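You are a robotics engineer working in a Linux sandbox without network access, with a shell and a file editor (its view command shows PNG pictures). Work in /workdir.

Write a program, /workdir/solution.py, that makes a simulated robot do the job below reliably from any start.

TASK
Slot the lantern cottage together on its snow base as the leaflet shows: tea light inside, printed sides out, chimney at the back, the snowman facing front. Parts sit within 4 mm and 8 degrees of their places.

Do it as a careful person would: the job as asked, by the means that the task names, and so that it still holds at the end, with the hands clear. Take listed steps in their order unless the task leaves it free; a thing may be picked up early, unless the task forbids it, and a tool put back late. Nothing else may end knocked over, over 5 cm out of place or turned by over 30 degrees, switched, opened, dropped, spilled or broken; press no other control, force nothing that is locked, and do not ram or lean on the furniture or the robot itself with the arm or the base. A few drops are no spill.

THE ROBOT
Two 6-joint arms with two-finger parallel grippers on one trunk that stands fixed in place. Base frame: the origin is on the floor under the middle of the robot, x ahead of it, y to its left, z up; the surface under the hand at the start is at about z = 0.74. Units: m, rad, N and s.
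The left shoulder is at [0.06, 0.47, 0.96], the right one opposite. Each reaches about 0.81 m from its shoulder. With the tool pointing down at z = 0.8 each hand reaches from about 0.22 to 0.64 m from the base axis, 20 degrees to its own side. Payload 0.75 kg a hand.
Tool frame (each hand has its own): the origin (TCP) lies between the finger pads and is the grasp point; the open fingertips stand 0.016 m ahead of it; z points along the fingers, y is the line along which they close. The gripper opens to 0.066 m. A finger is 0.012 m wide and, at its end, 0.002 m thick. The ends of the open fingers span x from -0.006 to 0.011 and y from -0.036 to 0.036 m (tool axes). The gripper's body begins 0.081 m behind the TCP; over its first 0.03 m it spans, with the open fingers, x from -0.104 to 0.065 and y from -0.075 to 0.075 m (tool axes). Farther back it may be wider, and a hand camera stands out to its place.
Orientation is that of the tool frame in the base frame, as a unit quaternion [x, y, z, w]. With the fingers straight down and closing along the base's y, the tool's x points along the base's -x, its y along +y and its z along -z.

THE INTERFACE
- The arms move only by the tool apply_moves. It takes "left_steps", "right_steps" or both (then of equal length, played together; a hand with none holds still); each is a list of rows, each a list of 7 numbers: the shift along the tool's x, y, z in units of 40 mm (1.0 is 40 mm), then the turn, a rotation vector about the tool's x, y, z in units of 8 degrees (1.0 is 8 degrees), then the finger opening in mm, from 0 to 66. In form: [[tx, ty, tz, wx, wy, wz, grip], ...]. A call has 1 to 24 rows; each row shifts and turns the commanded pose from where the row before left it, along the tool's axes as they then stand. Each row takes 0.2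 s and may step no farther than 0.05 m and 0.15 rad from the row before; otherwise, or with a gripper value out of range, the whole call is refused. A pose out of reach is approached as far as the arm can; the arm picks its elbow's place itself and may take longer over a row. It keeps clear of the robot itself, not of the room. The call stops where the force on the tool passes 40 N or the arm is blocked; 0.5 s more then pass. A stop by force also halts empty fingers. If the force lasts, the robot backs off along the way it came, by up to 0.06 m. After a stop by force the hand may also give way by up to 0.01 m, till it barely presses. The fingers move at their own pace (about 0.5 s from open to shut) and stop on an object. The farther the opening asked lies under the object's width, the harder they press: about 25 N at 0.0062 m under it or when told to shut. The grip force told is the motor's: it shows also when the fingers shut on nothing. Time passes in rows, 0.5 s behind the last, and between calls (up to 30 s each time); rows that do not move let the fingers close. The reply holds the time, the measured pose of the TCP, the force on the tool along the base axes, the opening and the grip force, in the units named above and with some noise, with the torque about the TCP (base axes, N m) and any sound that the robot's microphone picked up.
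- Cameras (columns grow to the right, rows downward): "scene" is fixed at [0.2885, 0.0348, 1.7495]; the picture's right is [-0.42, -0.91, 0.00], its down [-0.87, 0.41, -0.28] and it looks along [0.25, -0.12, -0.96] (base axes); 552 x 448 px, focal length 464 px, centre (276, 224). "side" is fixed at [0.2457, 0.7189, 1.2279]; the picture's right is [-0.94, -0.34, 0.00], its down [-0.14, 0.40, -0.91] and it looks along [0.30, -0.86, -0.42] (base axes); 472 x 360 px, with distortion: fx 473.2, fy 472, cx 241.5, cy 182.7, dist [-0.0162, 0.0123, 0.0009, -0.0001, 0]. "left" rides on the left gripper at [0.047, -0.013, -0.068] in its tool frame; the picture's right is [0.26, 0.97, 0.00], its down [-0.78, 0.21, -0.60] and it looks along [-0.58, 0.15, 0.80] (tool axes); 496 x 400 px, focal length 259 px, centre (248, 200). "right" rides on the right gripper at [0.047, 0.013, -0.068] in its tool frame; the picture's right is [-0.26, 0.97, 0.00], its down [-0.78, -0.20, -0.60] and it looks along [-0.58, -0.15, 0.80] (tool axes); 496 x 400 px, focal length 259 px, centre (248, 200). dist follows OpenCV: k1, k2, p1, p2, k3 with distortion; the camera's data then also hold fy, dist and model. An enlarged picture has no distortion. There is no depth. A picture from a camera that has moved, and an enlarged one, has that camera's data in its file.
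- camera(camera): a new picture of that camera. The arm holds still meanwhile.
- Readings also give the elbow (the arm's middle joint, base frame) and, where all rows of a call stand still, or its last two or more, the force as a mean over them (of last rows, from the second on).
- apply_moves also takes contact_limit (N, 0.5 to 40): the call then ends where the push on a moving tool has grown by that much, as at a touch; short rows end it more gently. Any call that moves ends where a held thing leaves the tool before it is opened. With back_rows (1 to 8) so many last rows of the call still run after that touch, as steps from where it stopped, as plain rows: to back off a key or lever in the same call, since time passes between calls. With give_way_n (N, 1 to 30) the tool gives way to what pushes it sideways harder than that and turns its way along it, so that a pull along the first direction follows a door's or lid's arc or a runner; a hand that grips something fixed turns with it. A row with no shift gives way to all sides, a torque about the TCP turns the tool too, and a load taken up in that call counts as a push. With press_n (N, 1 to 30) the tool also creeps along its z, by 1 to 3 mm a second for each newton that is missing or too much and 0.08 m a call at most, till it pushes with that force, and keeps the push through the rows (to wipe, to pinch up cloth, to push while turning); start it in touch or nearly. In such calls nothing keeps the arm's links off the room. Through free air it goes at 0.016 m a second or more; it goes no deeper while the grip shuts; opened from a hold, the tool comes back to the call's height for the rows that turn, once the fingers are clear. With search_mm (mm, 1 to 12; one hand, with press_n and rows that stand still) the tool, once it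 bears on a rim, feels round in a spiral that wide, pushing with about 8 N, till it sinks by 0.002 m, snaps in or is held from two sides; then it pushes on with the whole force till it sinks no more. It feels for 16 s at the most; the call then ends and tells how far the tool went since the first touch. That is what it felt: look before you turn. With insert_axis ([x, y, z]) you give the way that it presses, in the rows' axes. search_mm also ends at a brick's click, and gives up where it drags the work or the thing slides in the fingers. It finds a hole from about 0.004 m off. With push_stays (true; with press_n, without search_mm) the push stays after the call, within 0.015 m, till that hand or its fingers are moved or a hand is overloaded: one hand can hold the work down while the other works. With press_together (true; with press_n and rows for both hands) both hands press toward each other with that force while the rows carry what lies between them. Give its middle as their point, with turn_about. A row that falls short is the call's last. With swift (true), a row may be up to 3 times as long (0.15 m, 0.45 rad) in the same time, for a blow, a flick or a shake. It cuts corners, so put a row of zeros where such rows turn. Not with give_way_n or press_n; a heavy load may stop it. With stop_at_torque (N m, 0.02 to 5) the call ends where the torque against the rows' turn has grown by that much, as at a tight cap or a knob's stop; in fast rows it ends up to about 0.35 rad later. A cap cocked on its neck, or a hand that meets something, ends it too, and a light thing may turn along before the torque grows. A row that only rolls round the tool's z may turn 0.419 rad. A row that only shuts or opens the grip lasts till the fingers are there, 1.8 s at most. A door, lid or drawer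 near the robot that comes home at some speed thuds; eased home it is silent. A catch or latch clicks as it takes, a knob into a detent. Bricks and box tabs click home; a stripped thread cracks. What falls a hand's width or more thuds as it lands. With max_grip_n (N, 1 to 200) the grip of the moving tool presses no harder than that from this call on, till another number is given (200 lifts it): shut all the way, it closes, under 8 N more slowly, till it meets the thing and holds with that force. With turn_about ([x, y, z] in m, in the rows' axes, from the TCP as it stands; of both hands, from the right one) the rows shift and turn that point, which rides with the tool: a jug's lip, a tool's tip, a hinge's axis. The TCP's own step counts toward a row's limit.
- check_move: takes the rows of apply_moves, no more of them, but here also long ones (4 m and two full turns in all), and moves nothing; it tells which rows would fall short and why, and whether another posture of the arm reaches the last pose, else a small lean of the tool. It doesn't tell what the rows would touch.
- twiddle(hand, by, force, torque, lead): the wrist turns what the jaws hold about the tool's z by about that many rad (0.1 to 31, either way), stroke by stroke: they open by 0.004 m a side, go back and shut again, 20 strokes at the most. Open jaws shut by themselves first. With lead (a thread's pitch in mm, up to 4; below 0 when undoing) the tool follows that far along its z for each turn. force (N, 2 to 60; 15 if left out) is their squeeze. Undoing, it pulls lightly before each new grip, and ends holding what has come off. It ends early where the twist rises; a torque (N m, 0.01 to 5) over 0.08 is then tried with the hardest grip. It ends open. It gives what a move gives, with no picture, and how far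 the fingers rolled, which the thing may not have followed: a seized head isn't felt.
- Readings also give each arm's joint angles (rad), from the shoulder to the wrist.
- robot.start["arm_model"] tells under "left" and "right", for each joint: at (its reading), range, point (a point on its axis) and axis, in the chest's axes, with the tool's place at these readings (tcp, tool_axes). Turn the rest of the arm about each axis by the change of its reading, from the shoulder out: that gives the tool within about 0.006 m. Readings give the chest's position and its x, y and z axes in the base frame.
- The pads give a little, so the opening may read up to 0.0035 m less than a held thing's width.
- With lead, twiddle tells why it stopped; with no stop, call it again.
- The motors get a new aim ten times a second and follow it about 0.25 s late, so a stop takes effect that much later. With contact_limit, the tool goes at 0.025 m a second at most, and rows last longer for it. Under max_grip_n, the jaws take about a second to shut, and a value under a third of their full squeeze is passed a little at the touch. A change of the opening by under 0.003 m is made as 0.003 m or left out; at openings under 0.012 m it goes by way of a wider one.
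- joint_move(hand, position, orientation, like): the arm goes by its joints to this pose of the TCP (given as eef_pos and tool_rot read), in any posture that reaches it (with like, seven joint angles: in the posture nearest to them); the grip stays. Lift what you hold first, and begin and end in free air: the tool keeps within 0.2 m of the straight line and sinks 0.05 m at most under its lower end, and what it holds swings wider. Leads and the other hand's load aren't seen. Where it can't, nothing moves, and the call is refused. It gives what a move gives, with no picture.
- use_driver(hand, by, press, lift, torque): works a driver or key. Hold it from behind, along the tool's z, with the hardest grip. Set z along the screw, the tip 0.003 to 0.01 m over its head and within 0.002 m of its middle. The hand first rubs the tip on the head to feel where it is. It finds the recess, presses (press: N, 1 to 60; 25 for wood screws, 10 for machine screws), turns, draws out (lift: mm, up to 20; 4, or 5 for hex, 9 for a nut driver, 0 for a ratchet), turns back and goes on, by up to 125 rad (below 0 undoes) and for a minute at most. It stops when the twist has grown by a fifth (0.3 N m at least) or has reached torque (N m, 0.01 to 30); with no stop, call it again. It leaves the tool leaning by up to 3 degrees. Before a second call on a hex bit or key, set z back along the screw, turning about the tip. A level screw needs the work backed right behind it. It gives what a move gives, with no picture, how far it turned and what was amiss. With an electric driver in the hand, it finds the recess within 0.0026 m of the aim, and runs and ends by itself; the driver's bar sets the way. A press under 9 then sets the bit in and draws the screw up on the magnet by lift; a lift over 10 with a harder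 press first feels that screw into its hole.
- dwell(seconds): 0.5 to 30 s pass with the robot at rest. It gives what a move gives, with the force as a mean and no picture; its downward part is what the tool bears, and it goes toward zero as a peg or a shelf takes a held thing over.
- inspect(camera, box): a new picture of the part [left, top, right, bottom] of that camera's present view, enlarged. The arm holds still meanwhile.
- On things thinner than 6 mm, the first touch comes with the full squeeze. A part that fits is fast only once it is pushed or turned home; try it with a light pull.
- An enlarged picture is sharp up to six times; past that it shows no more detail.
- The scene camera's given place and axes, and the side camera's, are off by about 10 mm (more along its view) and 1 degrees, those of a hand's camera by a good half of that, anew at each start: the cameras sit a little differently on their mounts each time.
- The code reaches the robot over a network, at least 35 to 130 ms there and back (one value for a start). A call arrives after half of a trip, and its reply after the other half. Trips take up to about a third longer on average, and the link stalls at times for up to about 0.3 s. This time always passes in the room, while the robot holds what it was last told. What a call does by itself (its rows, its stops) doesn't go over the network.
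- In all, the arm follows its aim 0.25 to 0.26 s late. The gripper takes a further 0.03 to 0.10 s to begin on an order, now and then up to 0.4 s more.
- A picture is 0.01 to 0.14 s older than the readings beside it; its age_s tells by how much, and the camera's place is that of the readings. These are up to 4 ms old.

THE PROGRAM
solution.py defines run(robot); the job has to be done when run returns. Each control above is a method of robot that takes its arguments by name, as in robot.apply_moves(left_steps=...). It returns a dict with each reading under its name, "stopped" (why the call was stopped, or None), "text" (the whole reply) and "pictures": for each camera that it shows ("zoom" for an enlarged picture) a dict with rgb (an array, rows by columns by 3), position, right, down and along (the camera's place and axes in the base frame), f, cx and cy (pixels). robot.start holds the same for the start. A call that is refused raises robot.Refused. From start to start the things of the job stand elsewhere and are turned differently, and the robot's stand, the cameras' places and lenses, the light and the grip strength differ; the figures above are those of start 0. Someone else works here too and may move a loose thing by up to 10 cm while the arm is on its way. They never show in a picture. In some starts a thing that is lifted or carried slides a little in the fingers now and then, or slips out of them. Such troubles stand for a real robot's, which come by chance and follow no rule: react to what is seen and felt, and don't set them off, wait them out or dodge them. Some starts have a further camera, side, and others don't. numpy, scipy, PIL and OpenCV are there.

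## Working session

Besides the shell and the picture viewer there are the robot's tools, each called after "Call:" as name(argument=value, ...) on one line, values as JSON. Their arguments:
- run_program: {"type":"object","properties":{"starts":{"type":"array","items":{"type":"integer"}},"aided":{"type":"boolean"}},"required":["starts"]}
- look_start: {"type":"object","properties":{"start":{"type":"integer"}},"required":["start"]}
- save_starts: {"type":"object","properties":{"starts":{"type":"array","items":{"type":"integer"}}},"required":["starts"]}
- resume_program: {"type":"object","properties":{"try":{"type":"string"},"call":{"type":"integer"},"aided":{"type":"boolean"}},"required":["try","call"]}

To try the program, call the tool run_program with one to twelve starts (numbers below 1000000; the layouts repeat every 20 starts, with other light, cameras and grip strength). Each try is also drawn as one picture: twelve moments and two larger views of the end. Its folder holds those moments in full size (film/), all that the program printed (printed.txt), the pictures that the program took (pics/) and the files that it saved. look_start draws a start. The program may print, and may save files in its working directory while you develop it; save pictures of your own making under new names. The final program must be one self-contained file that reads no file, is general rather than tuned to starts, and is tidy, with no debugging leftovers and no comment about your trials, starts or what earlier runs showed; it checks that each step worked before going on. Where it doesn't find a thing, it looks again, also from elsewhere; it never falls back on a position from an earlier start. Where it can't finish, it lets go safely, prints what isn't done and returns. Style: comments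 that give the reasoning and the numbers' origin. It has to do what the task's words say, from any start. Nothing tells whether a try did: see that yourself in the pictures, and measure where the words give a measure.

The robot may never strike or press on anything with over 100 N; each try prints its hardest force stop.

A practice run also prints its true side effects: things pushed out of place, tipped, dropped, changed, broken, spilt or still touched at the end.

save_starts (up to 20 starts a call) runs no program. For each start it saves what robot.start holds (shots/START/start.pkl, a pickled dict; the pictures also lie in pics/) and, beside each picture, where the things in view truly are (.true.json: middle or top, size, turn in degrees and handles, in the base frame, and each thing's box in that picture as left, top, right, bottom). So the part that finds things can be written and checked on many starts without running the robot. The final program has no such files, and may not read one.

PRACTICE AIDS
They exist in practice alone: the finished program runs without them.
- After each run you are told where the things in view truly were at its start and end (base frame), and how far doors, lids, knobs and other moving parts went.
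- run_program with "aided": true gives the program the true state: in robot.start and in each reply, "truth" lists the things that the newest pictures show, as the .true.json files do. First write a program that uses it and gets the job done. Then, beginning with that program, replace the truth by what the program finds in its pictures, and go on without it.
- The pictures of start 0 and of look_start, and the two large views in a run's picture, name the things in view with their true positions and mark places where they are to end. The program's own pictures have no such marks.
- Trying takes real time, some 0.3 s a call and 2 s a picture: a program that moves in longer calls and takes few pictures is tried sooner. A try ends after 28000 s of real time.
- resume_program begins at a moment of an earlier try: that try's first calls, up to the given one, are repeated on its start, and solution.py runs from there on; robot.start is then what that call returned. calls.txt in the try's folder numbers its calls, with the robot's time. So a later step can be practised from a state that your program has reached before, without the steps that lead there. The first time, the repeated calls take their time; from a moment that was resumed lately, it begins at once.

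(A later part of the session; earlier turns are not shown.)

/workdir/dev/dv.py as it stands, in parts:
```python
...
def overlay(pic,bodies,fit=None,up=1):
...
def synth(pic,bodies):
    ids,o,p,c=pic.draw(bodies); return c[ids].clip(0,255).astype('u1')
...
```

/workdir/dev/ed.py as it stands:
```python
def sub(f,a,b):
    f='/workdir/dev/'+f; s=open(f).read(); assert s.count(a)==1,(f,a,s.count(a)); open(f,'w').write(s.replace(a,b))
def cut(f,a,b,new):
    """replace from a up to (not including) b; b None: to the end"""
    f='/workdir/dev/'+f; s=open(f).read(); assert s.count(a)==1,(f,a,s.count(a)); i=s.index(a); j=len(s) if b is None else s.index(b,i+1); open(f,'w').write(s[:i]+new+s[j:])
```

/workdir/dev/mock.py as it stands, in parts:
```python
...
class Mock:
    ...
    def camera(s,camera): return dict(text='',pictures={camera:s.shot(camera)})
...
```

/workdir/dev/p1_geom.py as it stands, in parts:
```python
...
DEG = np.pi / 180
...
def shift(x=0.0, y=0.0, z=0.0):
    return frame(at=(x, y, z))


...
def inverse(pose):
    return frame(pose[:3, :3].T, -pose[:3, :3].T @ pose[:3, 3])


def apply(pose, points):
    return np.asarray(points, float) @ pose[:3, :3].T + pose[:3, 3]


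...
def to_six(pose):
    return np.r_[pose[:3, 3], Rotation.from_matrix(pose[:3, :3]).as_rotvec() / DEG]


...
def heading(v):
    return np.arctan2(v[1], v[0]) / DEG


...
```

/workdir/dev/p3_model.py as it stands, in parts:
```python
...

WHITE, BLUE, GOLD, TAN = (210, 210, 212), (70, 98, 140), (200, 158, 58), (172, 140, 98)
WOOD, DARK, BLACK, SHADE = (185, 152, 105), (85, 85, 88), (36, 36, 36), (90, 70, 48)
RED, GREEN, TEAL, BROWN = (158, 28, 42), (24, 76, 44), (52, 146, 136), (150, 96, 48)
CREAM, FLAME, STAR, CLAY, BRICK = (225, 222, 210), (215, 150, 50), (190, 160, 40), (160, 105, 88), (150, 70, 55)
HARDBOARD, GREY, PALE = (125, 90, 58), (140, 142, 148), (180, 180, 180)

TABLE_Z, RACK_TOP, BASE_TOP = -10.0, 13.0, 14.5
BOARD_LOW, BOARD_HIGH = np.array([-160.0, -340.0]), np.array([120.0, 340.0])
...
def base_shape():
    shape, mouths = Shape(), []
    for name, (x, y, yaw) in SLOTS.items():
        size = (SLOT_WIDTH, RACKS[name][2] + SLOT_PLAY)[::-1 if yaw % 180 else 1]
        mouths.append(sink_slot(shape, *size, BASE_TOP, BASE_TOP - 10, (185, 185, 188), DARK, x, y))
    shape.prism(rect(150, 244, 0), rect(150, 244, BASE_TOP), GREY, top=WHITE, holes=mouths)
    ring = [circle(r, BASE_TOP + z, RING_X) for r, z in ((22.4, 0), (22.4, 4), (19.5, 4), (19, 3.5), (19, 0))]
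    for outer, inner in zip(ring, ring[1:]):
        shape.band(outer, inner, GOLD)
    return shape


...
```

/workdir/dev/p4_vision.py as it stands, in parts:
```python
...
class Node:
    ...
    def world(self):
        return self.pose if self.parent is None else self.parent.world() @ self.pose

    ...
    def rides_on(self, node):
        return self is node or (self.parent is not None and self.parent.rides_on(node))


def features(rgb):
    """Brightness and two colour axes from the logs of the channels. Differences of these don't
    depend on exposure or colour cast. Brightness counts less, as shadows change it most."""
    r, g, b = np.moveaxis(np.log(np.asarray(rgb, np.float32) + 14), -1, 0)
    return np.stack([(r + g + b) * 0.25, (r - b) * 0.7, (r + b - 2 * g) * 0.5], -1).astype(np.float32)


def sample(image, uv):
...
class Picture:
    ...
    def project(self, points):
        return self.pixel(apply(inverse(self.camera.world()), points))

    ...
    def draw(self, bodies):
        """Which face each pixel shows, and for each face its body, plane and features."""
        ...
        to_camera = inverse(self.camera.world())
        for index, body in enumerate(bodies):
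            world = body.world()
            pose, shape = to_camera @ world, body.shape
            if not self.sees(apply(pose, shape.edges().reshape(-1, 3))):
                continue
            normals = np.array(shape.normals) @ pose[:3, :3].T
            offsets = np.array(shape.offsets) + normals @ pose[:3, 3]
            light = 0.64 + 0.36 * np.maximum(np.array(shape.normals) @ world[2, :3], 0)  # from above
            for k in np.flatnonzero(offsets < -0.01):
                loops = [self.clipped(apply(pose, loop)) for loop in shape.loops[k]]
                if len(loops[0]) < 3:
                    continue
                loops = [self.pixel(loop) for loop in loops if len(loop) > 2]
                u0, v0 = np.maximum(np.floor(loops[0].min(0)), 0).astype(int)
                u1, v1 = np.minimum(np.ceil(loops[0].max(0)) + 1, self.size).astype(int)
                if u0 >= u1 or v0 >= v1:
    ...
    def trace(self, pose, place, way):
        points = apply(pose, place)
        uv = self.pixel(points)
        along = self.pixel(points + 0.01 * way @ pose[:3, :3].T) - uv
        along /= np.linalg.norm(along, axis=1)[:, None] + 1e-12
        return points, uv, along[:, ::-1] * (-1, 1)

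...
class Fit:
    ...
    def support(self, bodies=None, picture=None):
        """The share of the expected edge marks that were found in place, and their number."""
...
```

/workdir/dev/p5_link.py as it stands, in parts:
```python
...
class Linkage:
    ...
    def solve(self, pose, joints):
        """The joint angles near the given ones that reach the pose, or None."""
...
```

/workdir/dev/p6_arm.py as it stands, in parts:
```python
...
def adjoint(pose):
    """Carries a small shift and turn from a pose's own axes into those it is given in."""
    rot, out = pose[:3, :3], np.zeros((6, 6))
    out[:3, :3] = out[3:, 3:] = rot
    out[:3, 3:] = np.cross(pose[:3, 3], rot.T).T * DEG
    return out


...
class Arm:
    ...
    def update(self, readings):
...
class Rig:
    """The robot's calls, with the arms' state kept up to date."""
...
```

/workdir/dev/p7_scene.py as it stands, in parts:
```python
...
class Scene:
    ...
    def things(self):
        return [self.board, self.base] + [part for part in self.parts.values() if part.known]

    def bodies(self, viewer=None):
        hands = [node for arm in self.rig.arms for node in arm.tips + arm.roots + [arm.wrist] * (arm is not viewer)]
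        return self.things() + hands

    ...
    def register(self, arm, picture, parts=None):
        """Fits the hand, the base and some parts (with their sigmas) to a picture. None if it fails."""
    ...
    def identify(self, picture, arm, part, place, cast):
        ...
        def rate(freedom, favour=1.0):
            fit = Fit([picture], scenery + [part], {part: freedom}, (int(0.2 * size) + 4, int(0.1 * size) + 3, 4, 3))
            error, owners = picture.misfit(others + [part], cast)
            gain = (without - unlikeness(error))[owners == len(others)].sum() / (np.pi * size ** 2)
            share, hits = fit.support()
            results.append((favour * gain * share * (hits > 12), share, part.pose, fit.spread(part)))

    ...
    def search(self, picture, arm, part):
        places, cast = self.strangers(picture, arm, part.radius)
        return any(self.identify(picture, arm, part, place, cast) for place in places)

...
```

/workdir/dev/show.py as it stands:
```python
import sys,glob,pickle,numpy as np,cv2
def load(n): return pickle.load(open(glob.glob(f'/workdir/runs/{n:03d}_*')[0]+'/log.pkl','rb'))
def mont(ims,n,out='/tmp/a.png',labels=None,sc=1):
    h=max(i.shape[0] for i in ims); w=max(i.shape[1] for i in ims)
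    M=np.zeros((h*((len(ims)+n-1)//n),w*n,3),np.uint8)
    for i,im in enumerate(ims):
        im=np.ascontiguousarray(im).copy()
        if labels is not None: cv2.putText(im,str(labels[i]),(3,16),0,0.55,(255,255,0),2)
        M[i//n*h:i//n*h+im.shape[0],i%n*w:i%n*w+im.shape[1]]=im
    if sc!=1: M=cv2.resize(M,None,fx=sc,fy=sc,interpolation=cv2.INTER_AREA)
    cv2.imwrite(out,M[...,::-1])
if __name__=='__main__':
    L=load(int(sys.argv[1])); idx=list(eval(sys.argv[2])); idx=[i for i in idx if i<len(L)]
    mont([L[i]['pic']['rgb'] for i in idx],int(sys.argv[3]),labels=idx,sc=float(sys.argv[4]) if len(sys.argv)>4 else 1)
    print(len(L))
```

View /tmp/a.png

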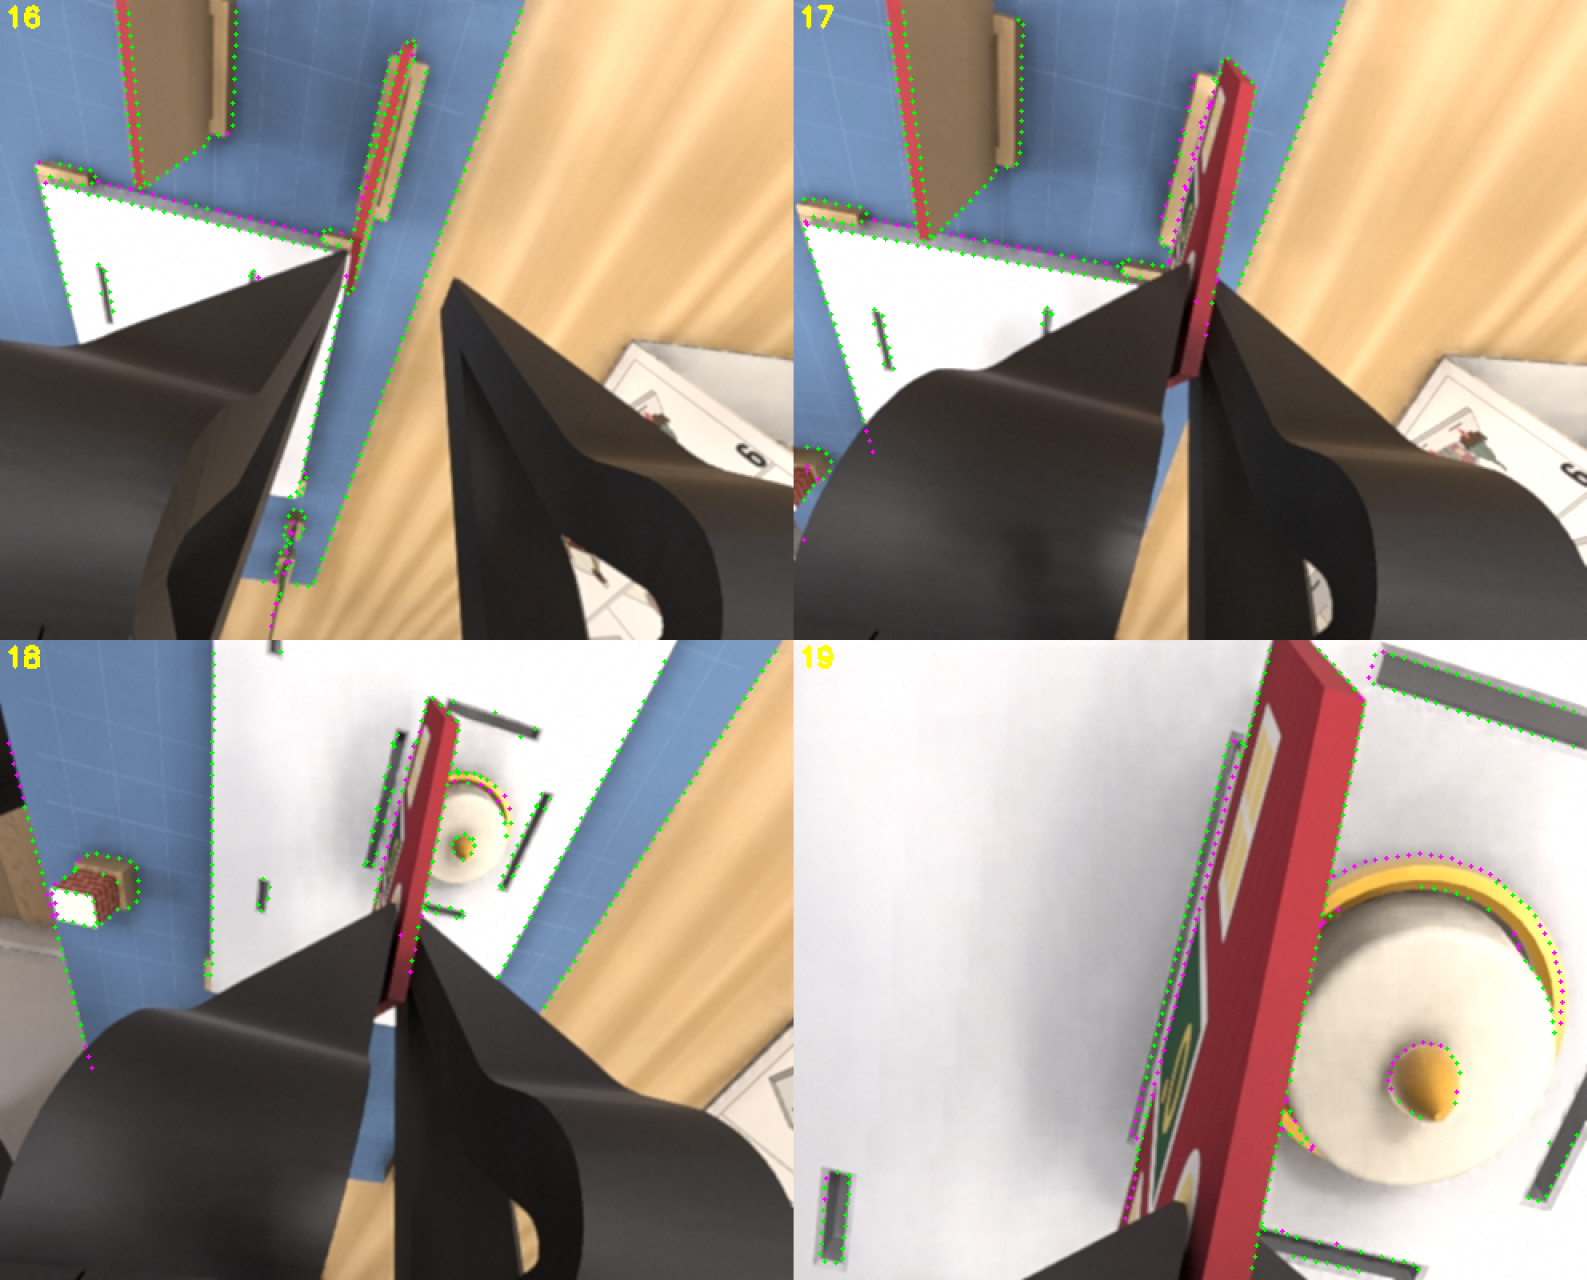

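```bash
cd /workdir; cat >> dev/dv.py <<'E'
class _R:
    def __init__(s,i): s.start=pickle.load(open(f'/workdir/shots/{i%20}/start.pkl','rb'))
def loadlog(prefix): return pickle.load(open(sorted(glob.glob('/workdir/runs/'+prefix+'*'))[0]+'/log.pkl','rb'))
def rebuild(e,layout,key='state'):
    import copy
    rig=Rig(_R(layout),np.eye(4)); sc=Scene(rig); st=e[key]
    rig.reckoner.__dict__.update(copy.deepcopy(st['reck'])); sc.base.pose=st['base'].copy()
    for a in rig.arms:
        d=st['arms'][a.side]; a.joints=d['joints'].copy(); a.hand.pose=d['hand'].copy(); a.camera.pose=d['mount'].copy(); a.opening=d['opening']; a.aim=d['aim']; a.sag=d['sag']; a.grip=d['grip']
        for sg,t in zip((1,-1),a.tips): t.pose=shift(y=sg*a.opening/2)
    for n,(pose,par,known,placed,spread) in st['parts'].items():
        p=sc.parts[n]; p.pose=pose.copy(); p.parent={None:None,'left hand':rig.left.hand,'right hand':rig.right.hand}[par]; p.known=known; p.placed=placed; p.spread=spread
    arm=rig.arms[e['side']=='right']
    return sc,arm,Picture(e['pic'],arm.camera)
def truth_of(e,key):
    return [t for t in (e['truth'] or []) if key in t['name']]
E
cat > /tmp/t2.py <<'E'
exec(open('/workdir/dev/dv.py').read())
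L=loadlog('022_start13'); ims=[]
for sig in ([1.5,.3,1.5,.4,1.5,.5],[1.5,.05,4,.05,2,.05],[1.5,.1,4,.1,2,.1]):
  prev=None
  for i in (18,19):
    sc,arm,pic=rebuild(L[i],13); p=sc.parts['door gable']
    ref=L[17]['after']['parts']['door gable'][0]
    p.pose=ref.copy() if prev is None else prev
    c=adjoint(inverse(p.pose)); fit=sc.register(arm,pic,{p:c@np.diag(np.square(sig))@c.T}); prev=p.pose.copy()
    print(sig,i,to_six(p.pose@inverse(ref)),fit.support([p]),np.sqrt(np.diag(fit.spread(p))))
    ims.append(overlay(pic,None,fit))
# ring and flame
sc,arm,pic=rebuild(L[19],13,'after')
for z in (18.5,):
    a=np.linspace(0,2*np.pi,72); 
    r=np.arange(16,26,.25)
    for ang in range(0,360,30):
        P=np.c_[25+r*np.cos(ang*DEG),r*np.sin(ang*DEG),0*r+z]; c=sample(pic.rgb.astype('f4'),pic.project(apply(sc.base.pose,P)))
        g=(c[:,0]-c[:,2]>60)&(c[:,1]>130)
        print(ang,r[g].min() if g.any() else None,r[g].max() if g.any() else None)
L2=loadlog('022_start2')
print(open('runs/022_start2/trace.txt').read()[:2500])
E
python3 /tmp/t2.py
```

```text
[1.5, 0.3, 1.5, 0.4, 1.5, 0.5] 18 [ 0.06 -0.23  0.98 -0.05 -0.08 -0.36] (0.6938775510204082, 34) [0.34 0.52 1.27 0.68 0.23 0.36]
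[1.5, 0.3, 1.5, 0.4, 1.5, 0.5] 19 [ 0.4  -0.22  0.84 -0.12 -0.2  -0.5 ] (0.6548672566371682, 74) [0.12 0.31 1.17 0.38 0.09 0.14]
[1.5, 0.05, 4, 0.05, 2, 0.05] 18 [-0.12 -0.    3.63  0.   -0.12 -0.  ] (0.6938775510204082, 34) [0.08 0.54 0.96 0.89 0.05 0.05]
[1.5, 0.05, 4, 0.05, 2, 0.05] 19 [ 0.31 -0.02  3.54  0.04 -0.4  -0.02] (0.6371681415929203, 72) [0.07 0.29 0.4  0.35 0.04 0.05]
[1.5, 0.1, 4, 0.1, 2, 0.1] 18 [ 0.24 -0.01  3.69  0.   -0.5  -0.01] (0.7291666666666666, 35) [0.16 0.75 1.07 0.82 0.09 0.1 ]
[1.5, 0.1, 4, 0.1, 2, 0.1] 19 [ 0.29 -0.03  3.27  0.08 -0.31 -0.07] (0.6403508771929824, 73) [0.09 0.29 0.66 0.34 0.06 0.08]
0 None None
30 20.25 22.75
60 19.5 22.5
90 20.0 22.5
120 19.75 22.5
150 None None
180 None None
210 None None
240 20.25 22.25
270 None None
300 None None
330 None None
board [460. -95. 750.   0.   0.   0.]
  travel c1 l to [-167.  190.  250.] err [ 1.5  0.4  4.3 -0.3 -0.2  0.2] t3
  set_grip c2 l 66 -> 66.0
  set_grip c4 l 36 -> 36.0
  set_grip c6 l 12 -> 12.0
  calibrate c7 True [ 50.9 -11.4 -80.8]
  #0 c8 l z1.0 ok 0.85/212 dh [ 16.4 -12.   -0.2   0.9  -2.7  -0.3]
  #1 c8 search roof True [-101.7  269.2   31.9] [-0.0, -0.02, 1.0] 0
  #2 c8 search tea light True [-104.7  165.3   17. ] [-0.0, 0.0, 1.0] 0
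  travel c9 r to [-177. -110.  250.] err [ 2.5 -0.9  2.9 -0.2 -0.2  0.2] t13
  set_grip c10 r 66 -> 66.0
  set_grip c12 r 36 -> 36.0
  set_grip c14 r 12 -> 12.0
  calibrate c15 True [ 46.1  12.2 -68.1]
  #3 c16 r z1.0 ok 0.83/278 dh [ 0.4  4.6 -2.9 -1.  -0.4  0. ]
find c16 t16 chimney
  travel c17 l to [-184.5  534.8  228. ] err [-2.2 -2.4 -1.7 -1.2 -0.4 -0.3] t23
  travel c18 r to [-177.  -80.  250.] err [-2.6 -0.1 -4.4 -0.2 -0.2 -0.2] t24
  #4 c19 r z1.0 ok 0.80/369 dh [ 0.4  0.3  0.3 -0.  -0.2  0. ]
  #5 c20 search chimney True [-182.1  -60.3    4.5] [-0.0, -0.0, 1.0] 3
take c20 t24 chimney lean 0
  travel c21 r to [-182.2  -60.3   64.5] err [ 1.2  2.1  2.8 -0.1 -0.3 -0.5] t37
  #6 c22 r z1.0 ok 0.68/194 dh [ 4.6 -2.7 -0.9 -0.4 -0.1  0. ] chimney 0.69/20 [ 1.1 -2.5 -0.   0.   0.  -0.1]
  settle c24 True miss [-0.4 -0.9  1.1]
  set_grip c25 r 0 -> 15.0
  #7 c27 r z1.0 ok 0.67/121 dh [ 0.2 -0.1  0.2  0.  -0.  -0.1] chimney 0.28/11 [-0.1 -0.2 -0.5  0.2  0.  -0.1]
*** take TROUBLE the chimney isn't in the hand
  set_grip c28 r 38 -> 38.0
find c28 t47 chimney
  travel c29 r to [-223.9  -63.2  250. ] err [-4.1 -0.8  0.1 -0.   0.2  0.7] t52
  #8 c30 r z1.0 ok 0.80/304 dh [ 0.8  1.2  0.4 -0.1  0.1  0.2]
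  #9 c31 search chimney True [-184.3  -59.1    4.5] [-0.0, -0.0, 1.0] 3
take c31 t52 chimney lean 0
  travel c32 r to [-184.3  -59.1   64.5] err [ 1.6  1.2  0.1 -0.1 -0.2 -0.1] t60
  #10 c33 r z1.0 ok 0.69/180 dh [ 0.6 -0.6 -0.1  0.1  0.2 -0.3] chimney 0.72/21 [ 0.8 -3.1 -0.   0.1  0.  -0.2]
  settle c36 True miss [-0.2  0.2  0.4]
  set_grip c37 r 0 -> 15.0
  #11 c39 r z1.0 ok 0.66/123 dh [-0.5  0.3 -0.2  0.  -0.  -0. ] chimney 0.27/10 [-0.1 -1.4 -0.9 -0.4  0.   0. ]
*** take TROUBLE the chimney isn't in the hand
  set_grip c40 r 38 -> 38.0
find c40 t72 chimney
  travel c41 r to [-226.8  -64.9  250. ] err [-4.3  0.9 -1.2  0.4  0.4  0.5] t77
  #12 c42 r z1.0 ok 0.73/299 dh [ 0.6  0.9  0.2 -0.2  0.1 -0. ]
  #13 c43 search chimney True [-188.   -61.5    4.5] [-0.0, -0.0, 1.0] 6
take c43 t77 chimney lean 0
  travel c44 r to [-188.
```

```bash
cd /workdir; cat > /tmp/t3.py <<'E'
exec(open('/workdir/dev/dv.py').read())
L=loadlog('022_start2'); ims=[]
for i in (5,6,7):
    sc,arm,pic=rebuild(L[i],2,'after'); p=sc.parts['chimney']
    u=pic.project(apply(p.world(),p.middle)).astype(int); r=55
    crop=lambda im: cv2.resize(np.pad(im,((r,r),(r,r),(0,0)))[u[1]:u[1]+2*r,u[0]:u[0]+2*r],None,fx=3.5,fy=3.5,interpolation=cv2.INTER_CUBIC)
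    ims+=[crop(pic.rgb),crop(synth(pic,sc.bodies(arm)))]
    print(truth_of(L[i],'chimney'),apply(sc.reckoner.board@p.world(),p.middle))
mont(ims[0::2]+ims[1::2],3)
E
python3 /tmp/t3.py
```

```text
[{'name': 'chimney', 'centre': [0.29, -0.15, 0.754], 'size': [0.016, 0.016, 0.029], 'yaw': 92.0, 'tilt': 180, 'foot_top_z': [0.74, 0.769]}] [ 293.04 -148.74  756.66]
[{'name': 'chimney', 'centre': [0.29, -0.15, 0.754], 'size': [0.016, 0.016, 0.029], 'yaw': 92.0, 'tilt': 180, 'foot_top_z': [0.74, 0.769]}] [ 290.87 -151.27  755.  ]
[{'name': 'chimney', 'centre': [0.288, -0.15, 0.783], 'size': [0.016, 0.016, 0.029], 'yaw': 93.0, 'tilt': 179, 'foot_top_z': [0.768, 0.797]}] [ 289.77 -151.68  782.7 ]
```

View /tmp/a.png

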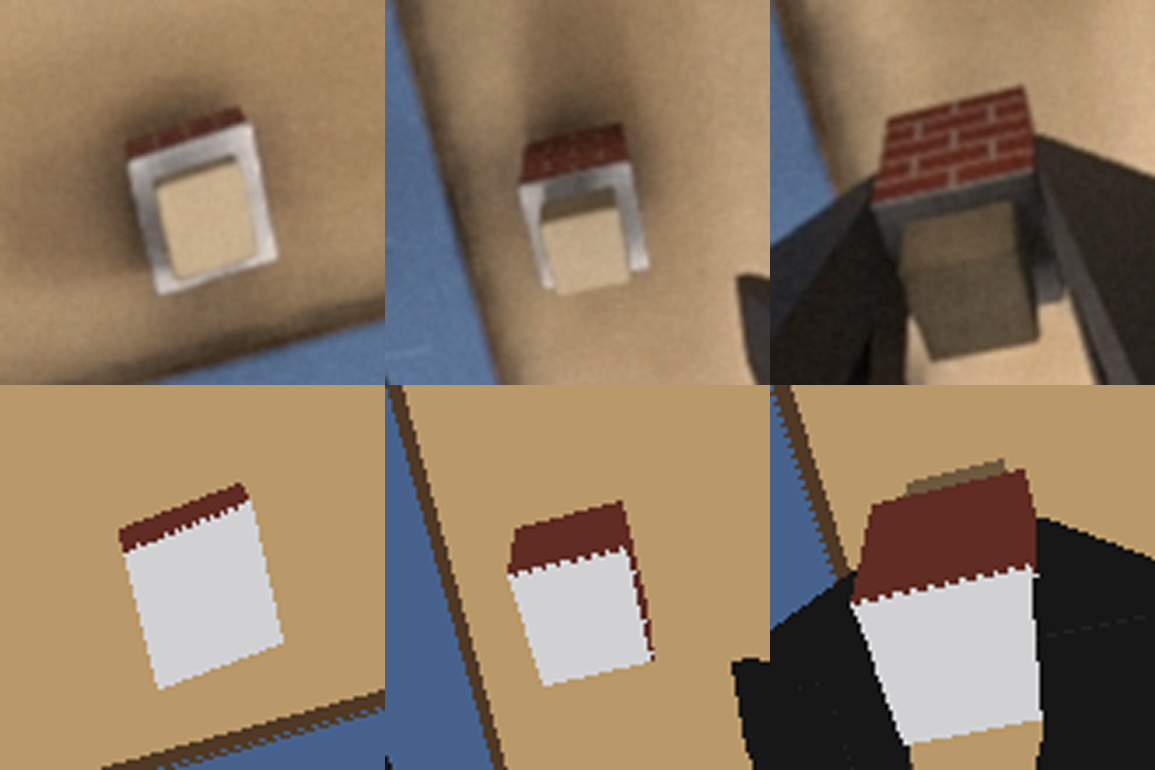

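```bash
cd /workdir; cat > /tmp/t4.py <<'E'
exec(open('/workdir/dev/dv.py').read())
import inspect,re
src=open('/workdir/dev/p7_scene.py').read().replace("            results.append((favour","            print(part.pose[2,2].round(1),round(heading(part.pose[:3,0])),apply(part.pose,part.middle),round(gain,3),round(share,2),hits)\n            results.append((favour")
exec(src)
L=loadlog('022_start2')
for i in (5,9):
    sc,arm,pic=rebuild(L[i],2); p=sc.parts['chimney']; print(sc.search(pic,arm,p))
E
python3 /tmp/t4.py
```

```text
1.0 0 [-108.31 -190.38   14.5 ] -0.414 0.13 4
1.0 30 [-104.53 -193.75   14.5 ] -0.314 0.06 2
1.0 61 [ -91.94 -189.42   14.5 ] -0.16 0.06 1
-1.0 179 [ -90.62 -199.73   14.51] -0.067 0.36 8
-1.0 -151 [ -93.91 -200.03   14.5 ] -0.076 0.22 5
-1.0 -119 [ -91.64 -194.45   14.5 ] -0.07 0.14 3
-0.0 -150 [ -89.66 -204.85    8.  ] -0.123 0.14 2
0.0 30 [ -90.61 -203.2     8.  ] -0.1 0.29 4
0.0 145 [ -89.31 -204.12    8.  ] -0.068 0.36 4
0.0 18 [ -90.16 -202.35    8.  ] -0.137 0.31 4
-0.0 -148 [ -89.07 -201.04    8.  ] -0.101 0.18 2
0.0 166 [ -92.19 -190.67    8.  ] -0.245 0.1 2
-0.0 19 [ -90.09 -202.93    8.  ] -0.23 0.17 3
-0.0 28 [ -90.02 -202.87    8.  ] -0.196 0.07 1
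0.0 -155 [ -90.57 -200.89    8.  ] -0.196 0.22 2
-0.0 39 [-102.22 -190.62    8.  ] -0.52 0.0 0
-0.0 52 [ -90.1  -193.02    8.  ] -0.055 0.27 4
0.0 -116 [ -94.08 -186.42    8.  ] -0.197 0.1 2
1.0 -2 [ -93.31 -168.11   14.5 ] -0.19 0.21 4
1.0 30 [ -92.97 -171.34   14.5 ] -0.179 0.18 3
1.0 61 [-104.01 -166.76   14.5 ] -0.303 0.03 1
-1.0 180 [-105.74 -169.71   14.5 ] -0.4 0.06 2
-1.0 -149 [ -93.32 -171.75   14.5 ] -0.091 0.09 2
-1.0 -121 [-104.95 -165.1    14.5 ] -0.344 0.11 4
-0.0 160 [ -89.36 -172.3     8.  ] -0.132 0.06 1
0.0 35 [ -91.72 -173.2     8.  ] -0.184 0.21 3
0.0 27 [ -93.32 -172.9     8.  ] -0.245 0.17 3
0.0 56 [ -92.25 -174.81    8.  ] -0.206 0.11 2
0.0 44 [ -92.47 -178.77    8.  ] -0.202 0.15 3
-0.0 -2 [ -91.54 -166.86    8.  ] -0.288 0.14 3
0.0 -132 [ -90.45 -171.2     8.  ] -0.253 0.11 2
0.0 -162 [ -93.79 -172.47    8.  ] -0.32 0.05 1
0.0 -163 [ -91.74 -173.8     8.  ] -0.245 0.08 1
0.0 -69 [ -91.84 -177.45    8.  ] -0.15 0.25 5
0.0 -130 [ -90.99 -168.4     8.  ] -0.181 0.13 3
-0.0 86 [ -90.84 -171.59    8.  ] -0.112 0.14 3
1.0 1 [-182.12  -60.34    4.49] 0.239 0.97 29
1.0 3 [-182.14  -60.28    4.49] 0.242 0.97 29
1.0 67 [-183.44  -61.45    4.5 ] 0.141 0.2 7
-1.0 -178 [-180.84  -60.09    4.5 ] 0.146 0.84 37
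-1.0 -177 [-180.83  -60.07    4.5 ] 0.139 0.82 37
-1.0 -90 [-180.86  -60.11    4.5 ] 0.144 0.8 35
-0.0 -105 [-185.65  -60.62   -2.  ] -0.237 0.21 7
-0.0 -116 [-179.94  -58.03   -1.92] -0.311 0.03 1
-0.0 -50 [-182.61  -57.82   -2.06] -0.344 0.11 3
-0.0 -72 [-185.59  -54.75   -2.  ] -0.451 0.17 5
-0.0 1 [-188.87  -57.68   -2.  ] -0.459 0.03 1
0.0 91 [-191.08  -62.08   -2.  ] -0.458 0.1 3
-0.0 -60 [-193.49  -60.85   -2.  ] -0.473 0.21 7
0.0 161 [-190.94  -60.07   -2.  ] -0.421 0.06 2
-0.0 -14 [-192.01  -58.     -2.  ] -0.442 0.08 2
0.0 -118 [-180.84  -57.43   -2.  ] -0.272 0.17 5
0.0 19 [-182.75  -62.76   -2.03] -0.319 0.16 5
0.0 54 [-186.41  -60.2    -2.  ] -0.285 0.07 2
True
1.0 3 [-184.28  -59.14    4.5 ] 0.167 1.0 29
1.0 6 [-184.33  -59.      4.5 ] 0.162 0.93 28
1.0 85 [-184.44  -59.31    4.5 ] 0.161 0.66 19
-1.0 -178 [-184.13  -59.42    4.5 ] 0.023 0.38 14
-1.0 -175 [-181.58  -59.27    4.5 ] 0.099 0.89 34
-1.0 -109 [-190.43  -58.52    4.5 ] -0.096 0.17 7
-0.0 -168 [-188.66  -59.49   -2.  ] -0.16 0.21 7
0.0 45 [-182.76  -55.57   -2.09] -0.279 0.15 5
0.0 -7 [-182.94  -57.32   -1.97] -0.278 0.19 5
-0.0 -84 [-196.73  -62.55   -2.  ] -0.363 0.25 7
0.0 69 [-192.75  -62.95   -2.  ] -0.321 0.09 3
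0.0 177 [-195.17  -58.83   -2.  ] -0.331 0.07 2
-0.0 -53 [-193.83  -59.74   -2.  ] -0.287 0.24 7
-0.0 -56 [-194.84  -60.19   -2.  ] -0.336 0.12 4
0.0 -89 [-193.62  -56.03   -2.  ] -0.333 0.07 2
0.0 -46 [-196.93  -57.01   -2.  ] -0.356 0.21 6
0.0 -43 [-183.14  -60.99   -1.87] -0.235 0.06 2
0.0 31 [-191.19  -60.07   -2.  ] -0.208 0.09 3
True
```

```bash
cd /workdir; cat > /tmp/t5.py <<'E'
exec(open('/workdir/dev/dv.py').read())
import collections
names={globals()[n]:n for n in 'WHITE BLUE GOLD TAN WOOD DARK BLACK SHADE RED GREEN TEAL BROWN CREAM FLAME STAR CLAY BRICK HARDBOARD GREY PALE'.split()}
acc=collections.defaultdict(list); blue=collections.defaultdict(list)
for d in sorted(glob.glob('runs/02[12]_*')):
    L=pickle.load(open(d+'/log.pkl','rb')); lay=int(d.split('start')[1])
    for e in L:
        if not e.get('ok'): continue
        try: sc,arm,pic=rebuild(e,lay,'after')
        except Exception as x: print(d,x); break
        B=sc.bodies(arm); ids,own,pl,col=pic.draw(B); F=features(pic.rgb)
        er=(cv2.erode(ids.astype('f4'),np.ones((3,3)))==cv2.dilate(ids.astype('f4'),np.ones((3,3))))
        cam=pic.camera.world(); rec={}
        for k in np.unique(ids[er]):
            m=er&(ids==k)
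            if m.sum()<12: continue
            if k==0: key=('WOOD','top','')
            else:
                nz=(cam[:3,:3]@pl[k,:3])[2]; light=.64+.36*max(nz,0); c=tuple(np.rint(col[k]/light).astype(int))
                key=(names.get(c,c),'top' if nz>.9 else 'slope' if nz>.3 else 'side',B[own[k]].name.split(' ')[-1] if B[own[k]].name else '')
            rec.setdefault(key,[]).append(F[m])
        ref=rec.get(('BLUE','top',''))
        if not ref or sum(map(len,ref))<5000: continue
        b=np.median(np.concatenate(ref),0); blue[d[5:],e['side']].append(b)
        for key,v in rec.items(): acc[key].append(np.median(np.concatenate(v),0)-b)
M=np.array([[.25,.25,.25],[.7,0,-.7],[.5,-1,.5]])
rgb=lambda f: (np.exp(np.linalg.solve(M,f))-14).round()
for k,v in blue.items(): print(k,rgb(np.median(v,0)),end='; ')
print()
b0=features(np.array(BLUE))
for key in sorted(acc,key=str):
    v=np.array(acc[key]); 
    if len(v)>2: print(key,len(v),rgb(np.median(v,0)+b0),v.std(0), globals().get(key[0]) if isinstance(key[0],str) else '')
E
python3 /tmp/t5.py
```

```text
runs/021_start11 not enough values to unpack (expected 5, got 4)
runs/021_start16 not enough values to unpack (expected 5, got 4)
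runs/021_start17 not enough values to unpack (expected 5, got 4)
runs/021_start18 not enough values to unpack (expected 5, got 4)
runs/021_start2 not enough values to unpack (expected 5, got 4)
runs/021_start7 not enough values to unpack (expected 5, got 4)
('022_start13', 'left') [108. 134. 170.]; ('022_start13', 'right') [ 83. 106. 134.]; ('022_start2', 'left') [ 92. 116. 153.]; ('022_start2', 'right') [ 93. 117. 150.]; 
('BLACK', 'side', '') 34 [25. 26. 29.] [0.09 0.02 0.  ] (36, 36, 36)
('BLUE', 'top', '') 34 [ 70.  98. 140.] [0. 0. 0.] (70, 98, 140)
('BRICK', 'side', 'chimney') 15 [68. 42. 36.] [0.13 0.03 0.01] (150, 70, 55)
('BROWN', 'side', 'fence') 9 [57. 44. 31.] [0.02 0.02 0.  ] (150, 96, 48)
('CLAY', 'side', 'roof') 3 [69. 47. 40.] [0.02 0.03 0.  ] (160, 105, 88)
('CREAM', 'side', 'light') 23 [79. 88. 98.] [0.13 0.05 0.01] (225, 222, 210)
('CREAM', 'top', 'light') 24 [184. 198. 211.] [0.12 0.03 0.01] (225, 222, 210)
('DARK', 'side', '') 15 [44. 47. 55.] [0.11 0.01 0.01] (85, 85, 88)
('DARK', 'top', '') 5 [64. 70. 78.] [0.01 0.02 0.  ] (85, 85, 88)
('FLAME', 'side', 'light') 4 [126. 104.  55.] [0.04 0.02 0.01] (215, 150, 50)
('GOLD', 'side', '') 6 [113.  94.  47.] [0.05 0.12 0.06] (200, 158, 58)
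('GOLD', 'top', '') 5 [172. 157.  88.] [0.21 0.09 0.01] (200, 158, 58)
('GREEN', 'side', 'foot') 9 [13. 32. 25.] [0.08 0.12 0.06] (24, 76, 44)
('GREEN', 'side', 'top') 10 [15. 37. 28.] [0.05 0.05 0.04] (24, 76, 44)
('GREY', 'side', '') 29 [61. 70. 87.] [0.11 0.02 0.  ] (140, 142, 148)
('HARDBOARD', 'side', '') 18 [76. 68. 59.] [0.11 0.07 0.02] (125, 90, 58)
('PALE', 'side', 'snowman') 6 [100. 105. 116.] [0.04 0.01 0.  ] (180, 180, 180)
('RED', 'side', 'gable') 15 [59. 28. 34.] [0.19 0.19 0.22] (158, 28, 42)
('RED', 'side', 'wall') 9 [65. 22. 27.] [0.09 0.14 0.12] (158, 28, 42)
('RED', 'slope', 'gable') 7 [130.  51.  61.] [0.07 0.11 0.11] (158, 28, 42)
('RED', 'top', 'wall') 5 [136.  58.  72.] [0.08 0.02 0.04] (158, 28, 42)
('SHADE', 'side', '') 12 [36. 27. 16.] [0.12 0.04 0.07] (90, 70, 48)
('SHADE', 'top', '') 20 [66. 59. 50.] [0.17 0.08 0.04] (90, 70, 48)
('STAR', 'side', 'top') 9 [95. 82. 33.] [0.04 0.05 0.03] (190, 160, 40)
('TAN', 'side', '') 32 [59. 55. 49.] [0.09 0.03 0.01] (172, 140, 98)
('TAN', 'side', 'chimney') 6 [127. 117.  99.] [0.1  0.2  0.02] (172, 140, 98)
('TAN', 'slope', '') 4 [122. 110.  88.] [0.17 0.   0.01] (172, 140, 98)
('TAN', 'top', '') 28 [143. 132. 112.] [0.16 0.03 0.01] (172, 140, 98)
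('TEAL', 'side', 'foot') 8 [26. 61. 65.] [0.03 0.01 0.01] (52, 146, 136)
('TEAL', 'side', 'top') 3 [29. 71. 76.] [0.06 0.03 0.03] (52, 146, 136)
('WHITE', 'side', 'roof') 16 [104. 112. 123.] [0.1  0.01 0.  ] (210, 210, 212)
('WHITE', 'slope', 'roof') 15 [189. 201. 215.] [0.05 0.02 0.  ] (210, 210, 212)
('WHITE', 'top', '') 34 [183. 198. 219.] [0.06 0.01 0.  ] (210, 210, 212)
('WHITE', 'top', 'chimney') 14 [131. 126. 113.] [0.33 0.09 0.01] (210, 210, 212)
('WOOD', 'top', '') 34 [127. 115.  96.] [0.16 0.04 0.02] (185, 152, 105)
((np.int64(185), np.int64(185), np.int64(188)), 'slope', '') 5 [147. 159. 177.] [0.09 0.01 0.  ] 
```

```bash
cd /workdir; sed -i 's/for n,(pose,par,known,placed,spread) in st\[.parts.\].items():/for n,(pose,par,known,placed,*spread) in st["parts"].items():/; s/p.placed=placed; p.spread=spread/p.placed=placed; p.spread=spread[0] if spread else p.spread/; s/a.aim=d\[.aim.\]; a.sag=d\[.sag.\]; a.grip=d\[.grip.\]/a.aim=d.get("aim"); a.sag=d.get("sag"); a.grip=d.get("grip")/' dev/dv.py
sed -i "s/ref=rec.get(('BLUE','top',''))/ref=rec.get(('WHITE','top',''))/; s/<5000/<2000/; s/b0=features(np.array(BLUE))/b0=features(np.array(WHITE))/; s/^        if not ref or/        if ref and np.median(np.concatenate(ref),0)[0]>4.17: continue\n        if not ref or/" /tmp/t5.py; python3 /tmp/t5.py
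```

```text
('021_start11', 'right') [219. 228. 234.]; ('021_start16', 'left') [235. 223. 215.]; ('021_start17', 'left') [230. 224. 223.]; ('021_start18', 'left') [242. 237. 232.]; ('021_start18', 'right') [232. 223. 217.]; ('021_start2', 'left') [215. 213. 217.]; ('021_start2', 'right') [224. 220. 221.]; ('021_start7', 'left') [186. 191. 193.]; ('021_start7', 'right') [237. 234. 236.]; ('022_start13', 'right') [225. 225. 223.]; ('022_start13', 'left') [223. 220. 221.]; ('022_start2', 'left') [226. 224. 228.]; ('022_start2', 'right') [233. 229. 230.]; 
('BLACK', 'side', '') 33 [30. 29. 28.] [0.13 0.01 0.01] (36, 36, 36)
('BLUE', 'top', '') 30 [ 81. 104. 135.] [0.04 0.   0.  ] (70, 98, 140)
('BRICK', 'side', 'chimney') 9 [67. 37. 27.] [0.07 0.02 0.01] (150, 70, 55)
('BROWN', 'side', 'fence') 14 [68. 48. 30.] [0.04 0.02 0.01] (150, 96, 48)
('BROWN', 'slope', 'fence') 3 [104.  75.  51.] [0.04 0.03 0.01] (150, 96, 48)
('CREAM', 'side', 'light') 17 [89. 91. 92.] [0.18 0.04 0.01] (225, 222, 210)
('CREAM', 'top', 'light') 18 [221. 221. 214.] [0.04 0.03 0.01] (225, 222, 210)
('DARK', 'side', '') 12 [44. 44. 45.] [0.15 0.01 0.01] (85, 85, 88)
('DARK', 'top', '') 3 [108. 107. 109.] [0.02 0.01 0.  ] (85, 85, 88)
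('FLAME', 'side', 'light') 3 [199. 153.  77.] [0.06 0.06 0.03] (215, 150, 50)
('FLAME', 'slope', 'light') 3 [208. 158.  68.] [0.07 0.02 0.01] (215, 150, 50)
('GOLD', 'side', '') 8 [128.  99.  46.] [0.2  0.17 0.07] (200, 158, 58)
('GOLD', 'top', '') 3 [167. 127.  51.] [0.13 0.05 0.01] (200, 158, 58)
('GREEN', 'side', 'foot') 10 [17. 36. 25.] [0.02 0.02 0.02] (24, 76, 44)
('GREEN', 'side', 'top') 11 [19. 40. 27.] [0.08 0.01 0.02] (24, 76, 44)
('GREY', 'side', '') 30 [69. 73. 82.] [0.03 0.01 0.  ] (140, 142, 148)
('HARDBOARD', 'side', '') 21 [84. 70. 56.] [0.09 0.1  0.02] (125, 90, 58)
('PALE', 'side', 'snowman') 9 [111. 108. 108.] [0.03 0.01 0.  ] (180, 180, 180)
('RED', 'side', 'gable') 11 [80. 19. 25.] [0.11 0.18 0.2 ] (158, 28, 42)
('RED', 'side', 'wall') 9 [81. 21. 28.] [0.04 0.09 0.08] (158, 28, 42)
('SHADE', 'side', '') 14 [43. 30. 15.] [0.17 0.05 0.06] (90, 70, 48)
('SHADE', 'top', '') 23 [81. 67. 52.] [0.16 0.08 0.05] (90, 70, 48)
('STAR', 'side', 'top') 11 [112.  89.  33.] [0.06 0.01 0.01] (190, 160, 40)
('TAN', 'side', '') 30 [67. 59. 47.] [0.08 0.02 0.01] (172, 140, 98)
('TAN', 'side', 'chimney') 4 [145. 123.  94.] [0.18 0.24 0.03] (172, 140, 98)
('TAN', 'slope', '') 5 [137. 115.  84.] [0.07 0.01 0.  ] (172, 140, 98)
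('TAN', 'top', '') 28 [164. 141. 110.] [0.13 0.03 0.01] (172, 140, 98)
('TEAL', 'side', 'foot') 11 [33. 67. 64.] [0.02 0.01 0.01] (52, 146, 136)
('TEAL', 'side', 'top') 6 [35. 75. 72.] [0.07 0.02 0.02] (52, 146, 136)
('WHITE', 'side', 'roof') 10 [117. 116. 115.] [0.08 0.01 0.  ] (210, 210, 212)
('WHITE', 'slope', 'roof') 9 [214. 211. 206.] [0. 0. 0.] (210, 210, 212)
('WHITE', 'top', '') 33 [210. 210. 212.] [0. 0. 0.] (210, 210, 212)
('WHITE', 'top', 'chimney') 9 [149. 132. 109.] [0.28 0.01 0.  ] (210, 210, 212)
('WOOD', 'top', '') 30 [147. 123.  95.] [0.15 0.04 0.01] (185, 152, 105)
((np.int64(185), np.int64(185), np.int64(188)), 'slope', '') 7 [169. 169. 172.] [0.07 0.01 0.  ] 
```

```bash
cd /workdir; cat > dev/reg.py <<'E'
exec(open('/workdir/dev/dv.py').read())
rows=[]
for d in sorted(glob.glob('runs/'+sys.argv[1]+'*')):
    L=pickle.load(open(d+'/log.pkl','rb')); lay=int(d.split('start')[1])
    for i,e in enumerate(L):
        if 'ok' not in e: continue
        sc,arm,pic=rebuild(e,lay); P=e['parts'] if isinstance(e.get('parts'),dict) else {}
        fit=sc.register(arm,pic,{sc.parts[n]:s for n,s in P.items()})
        if fit is None: print(d,i,'FAIL'); continue
        fx=[b for b in sc.things() if b.name not in P and not b.rides_on(arm.hand)]
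        dd=to_six(inverse(e['after']['arms'][arm.side]['hand'])@arm.hand.pose)
        rows.append([*fit.support(fx),*(fit.support([sc.parts[n] for n in P]) if P else (np.nan,np.nan)),np.abs(dd[:3]).max(),np.abs(dd[3:]).max()])
r=np.array(rows); print(len(r),'mean',np.nanmean(r,0),'min',np.nanmin(r,0),'max',np.nanmax(r,0))
E
export OMP_NUM_THREADS=1; python3 dev/reg.py '02[12]'
python3 - <<'E'
import sys; sys.path.insert(0,'/workdir/dev')
from ed import *
cut('p3_model.py','WHITE, BLUE, GOLD, TAN =','TABLE_Z, RACK_TOP','''WHITE, BLUE, GOLD, TAN = (210, 210, 212), (81, 104, 135), (210, 162, 68), (166, 142, 110)
WOOD, DARK, BLACK, SHADE = (175, 145, 108), (100, 100, 102), (55, 54, 53), (85, 67, 48)
RED, GREEN, TEAL, BROWN = (165, 45, 56), (39, 82, 56), (70, 150, 145), (148, 104, 65)
CREAM, FLAME, STAR, CLAY = (221, 221, 214), (255, 195, 90), (235, 188, 70), (170, 115, 92)
BRICK, HARDBOARD, GREY, PALE = (146, 80, 59), (150, 115, 80), (150, 158, 178), (235, 232, 232)

''')
sub('p4_vision.py','0.64 + 0.36 *','0.46 + 0.54 *')
sub('p3_model.py','(185, 185, 188)','(200, 200, 203)')
E
python3 dev/reg.py '02[12]'; python3 /tmp/t4.py | awk '$(NF-1)>0.6 || NF<3'
```

```text
60 mean [  0.75 246.37   0.59  25.26   0.23   0.04] min [  0.57 121.     0.24   9.     0.     0.  ] max [  0.91 372.     0.98  74.     0.9    0.18]
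60 mean [  0.78 272.55   0.52  30.65   0.38   0.07] min [  0.55 118.     0.17   9.     0.02   0.  ] max [  0.91 417.     0.81 130.     1.08   0.21]
1.0 1 [-182.16  -60.33    4.49] -0.019 0.93 28
1.0 4 [-182.18  -60.29    4.49] -0.021 0.93 28
-1.0 -90 [-180.84  -60.05    4.5 ] 0.073 0.79 37
False
1.0 3 [-184.33  -59.13    4.5 ] -0.005 1.0 29
1.0 6 [-184.36  -59.02    4.5 ] -0.01 0.9 27
False
```

```bash
cd /workdir; cat > /tmp/t6.py <<'E'
exec(open('/workdir/dev/dv.py').read())
L=loadlog('022_start13'); ims=[]
for i in (10,11,12,13,15,19):
    e=L[i]; sc,arm,pic=rebuild(e,13); P=e['parts']
    fit=sc.register(arm,pic,{sc.parts[n]:s for n,s in P.items()}); print(i,fit.support([sc.parts[n] for n in P]))
    ims.append(overlay(pic,None,fit))
mont(ims,3)
E
python3 /tmp/t6.py; python3 /tmp/t4.py | tail -19 | head -7
```

```text
10 (0.765625, 49)
11 (0.6901408450704225, 49)
12 (0.42857142857142855, 21)
13 (0.30357142857142855, 51)
15 (0.7878787878787878, 26)
19 (0.7692307692307693, 130)
1.0 3 [-184.33  -59.13    4.5 ] -0.005 1.0 29
1.0 6 [-184.36  -59.02    4.5 ] -0.01 0.9 27
1.0 64 [-186.39  -59.77    4.5 ] -0.094 0.26 9
-1.0 -179 [-186.86  -59.52    4.5 ] -0.082 0.28 11
-1.0 -152 [-187.18  -61.08    4.5 ] -0.11 0.17 7
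-1.0 -113 [-188.84  -58.37    4.5 ] -0.161 0.23 11
-0.0 163 [-188.71  -59.56   -2.  ] -0.287 0.14 5
```

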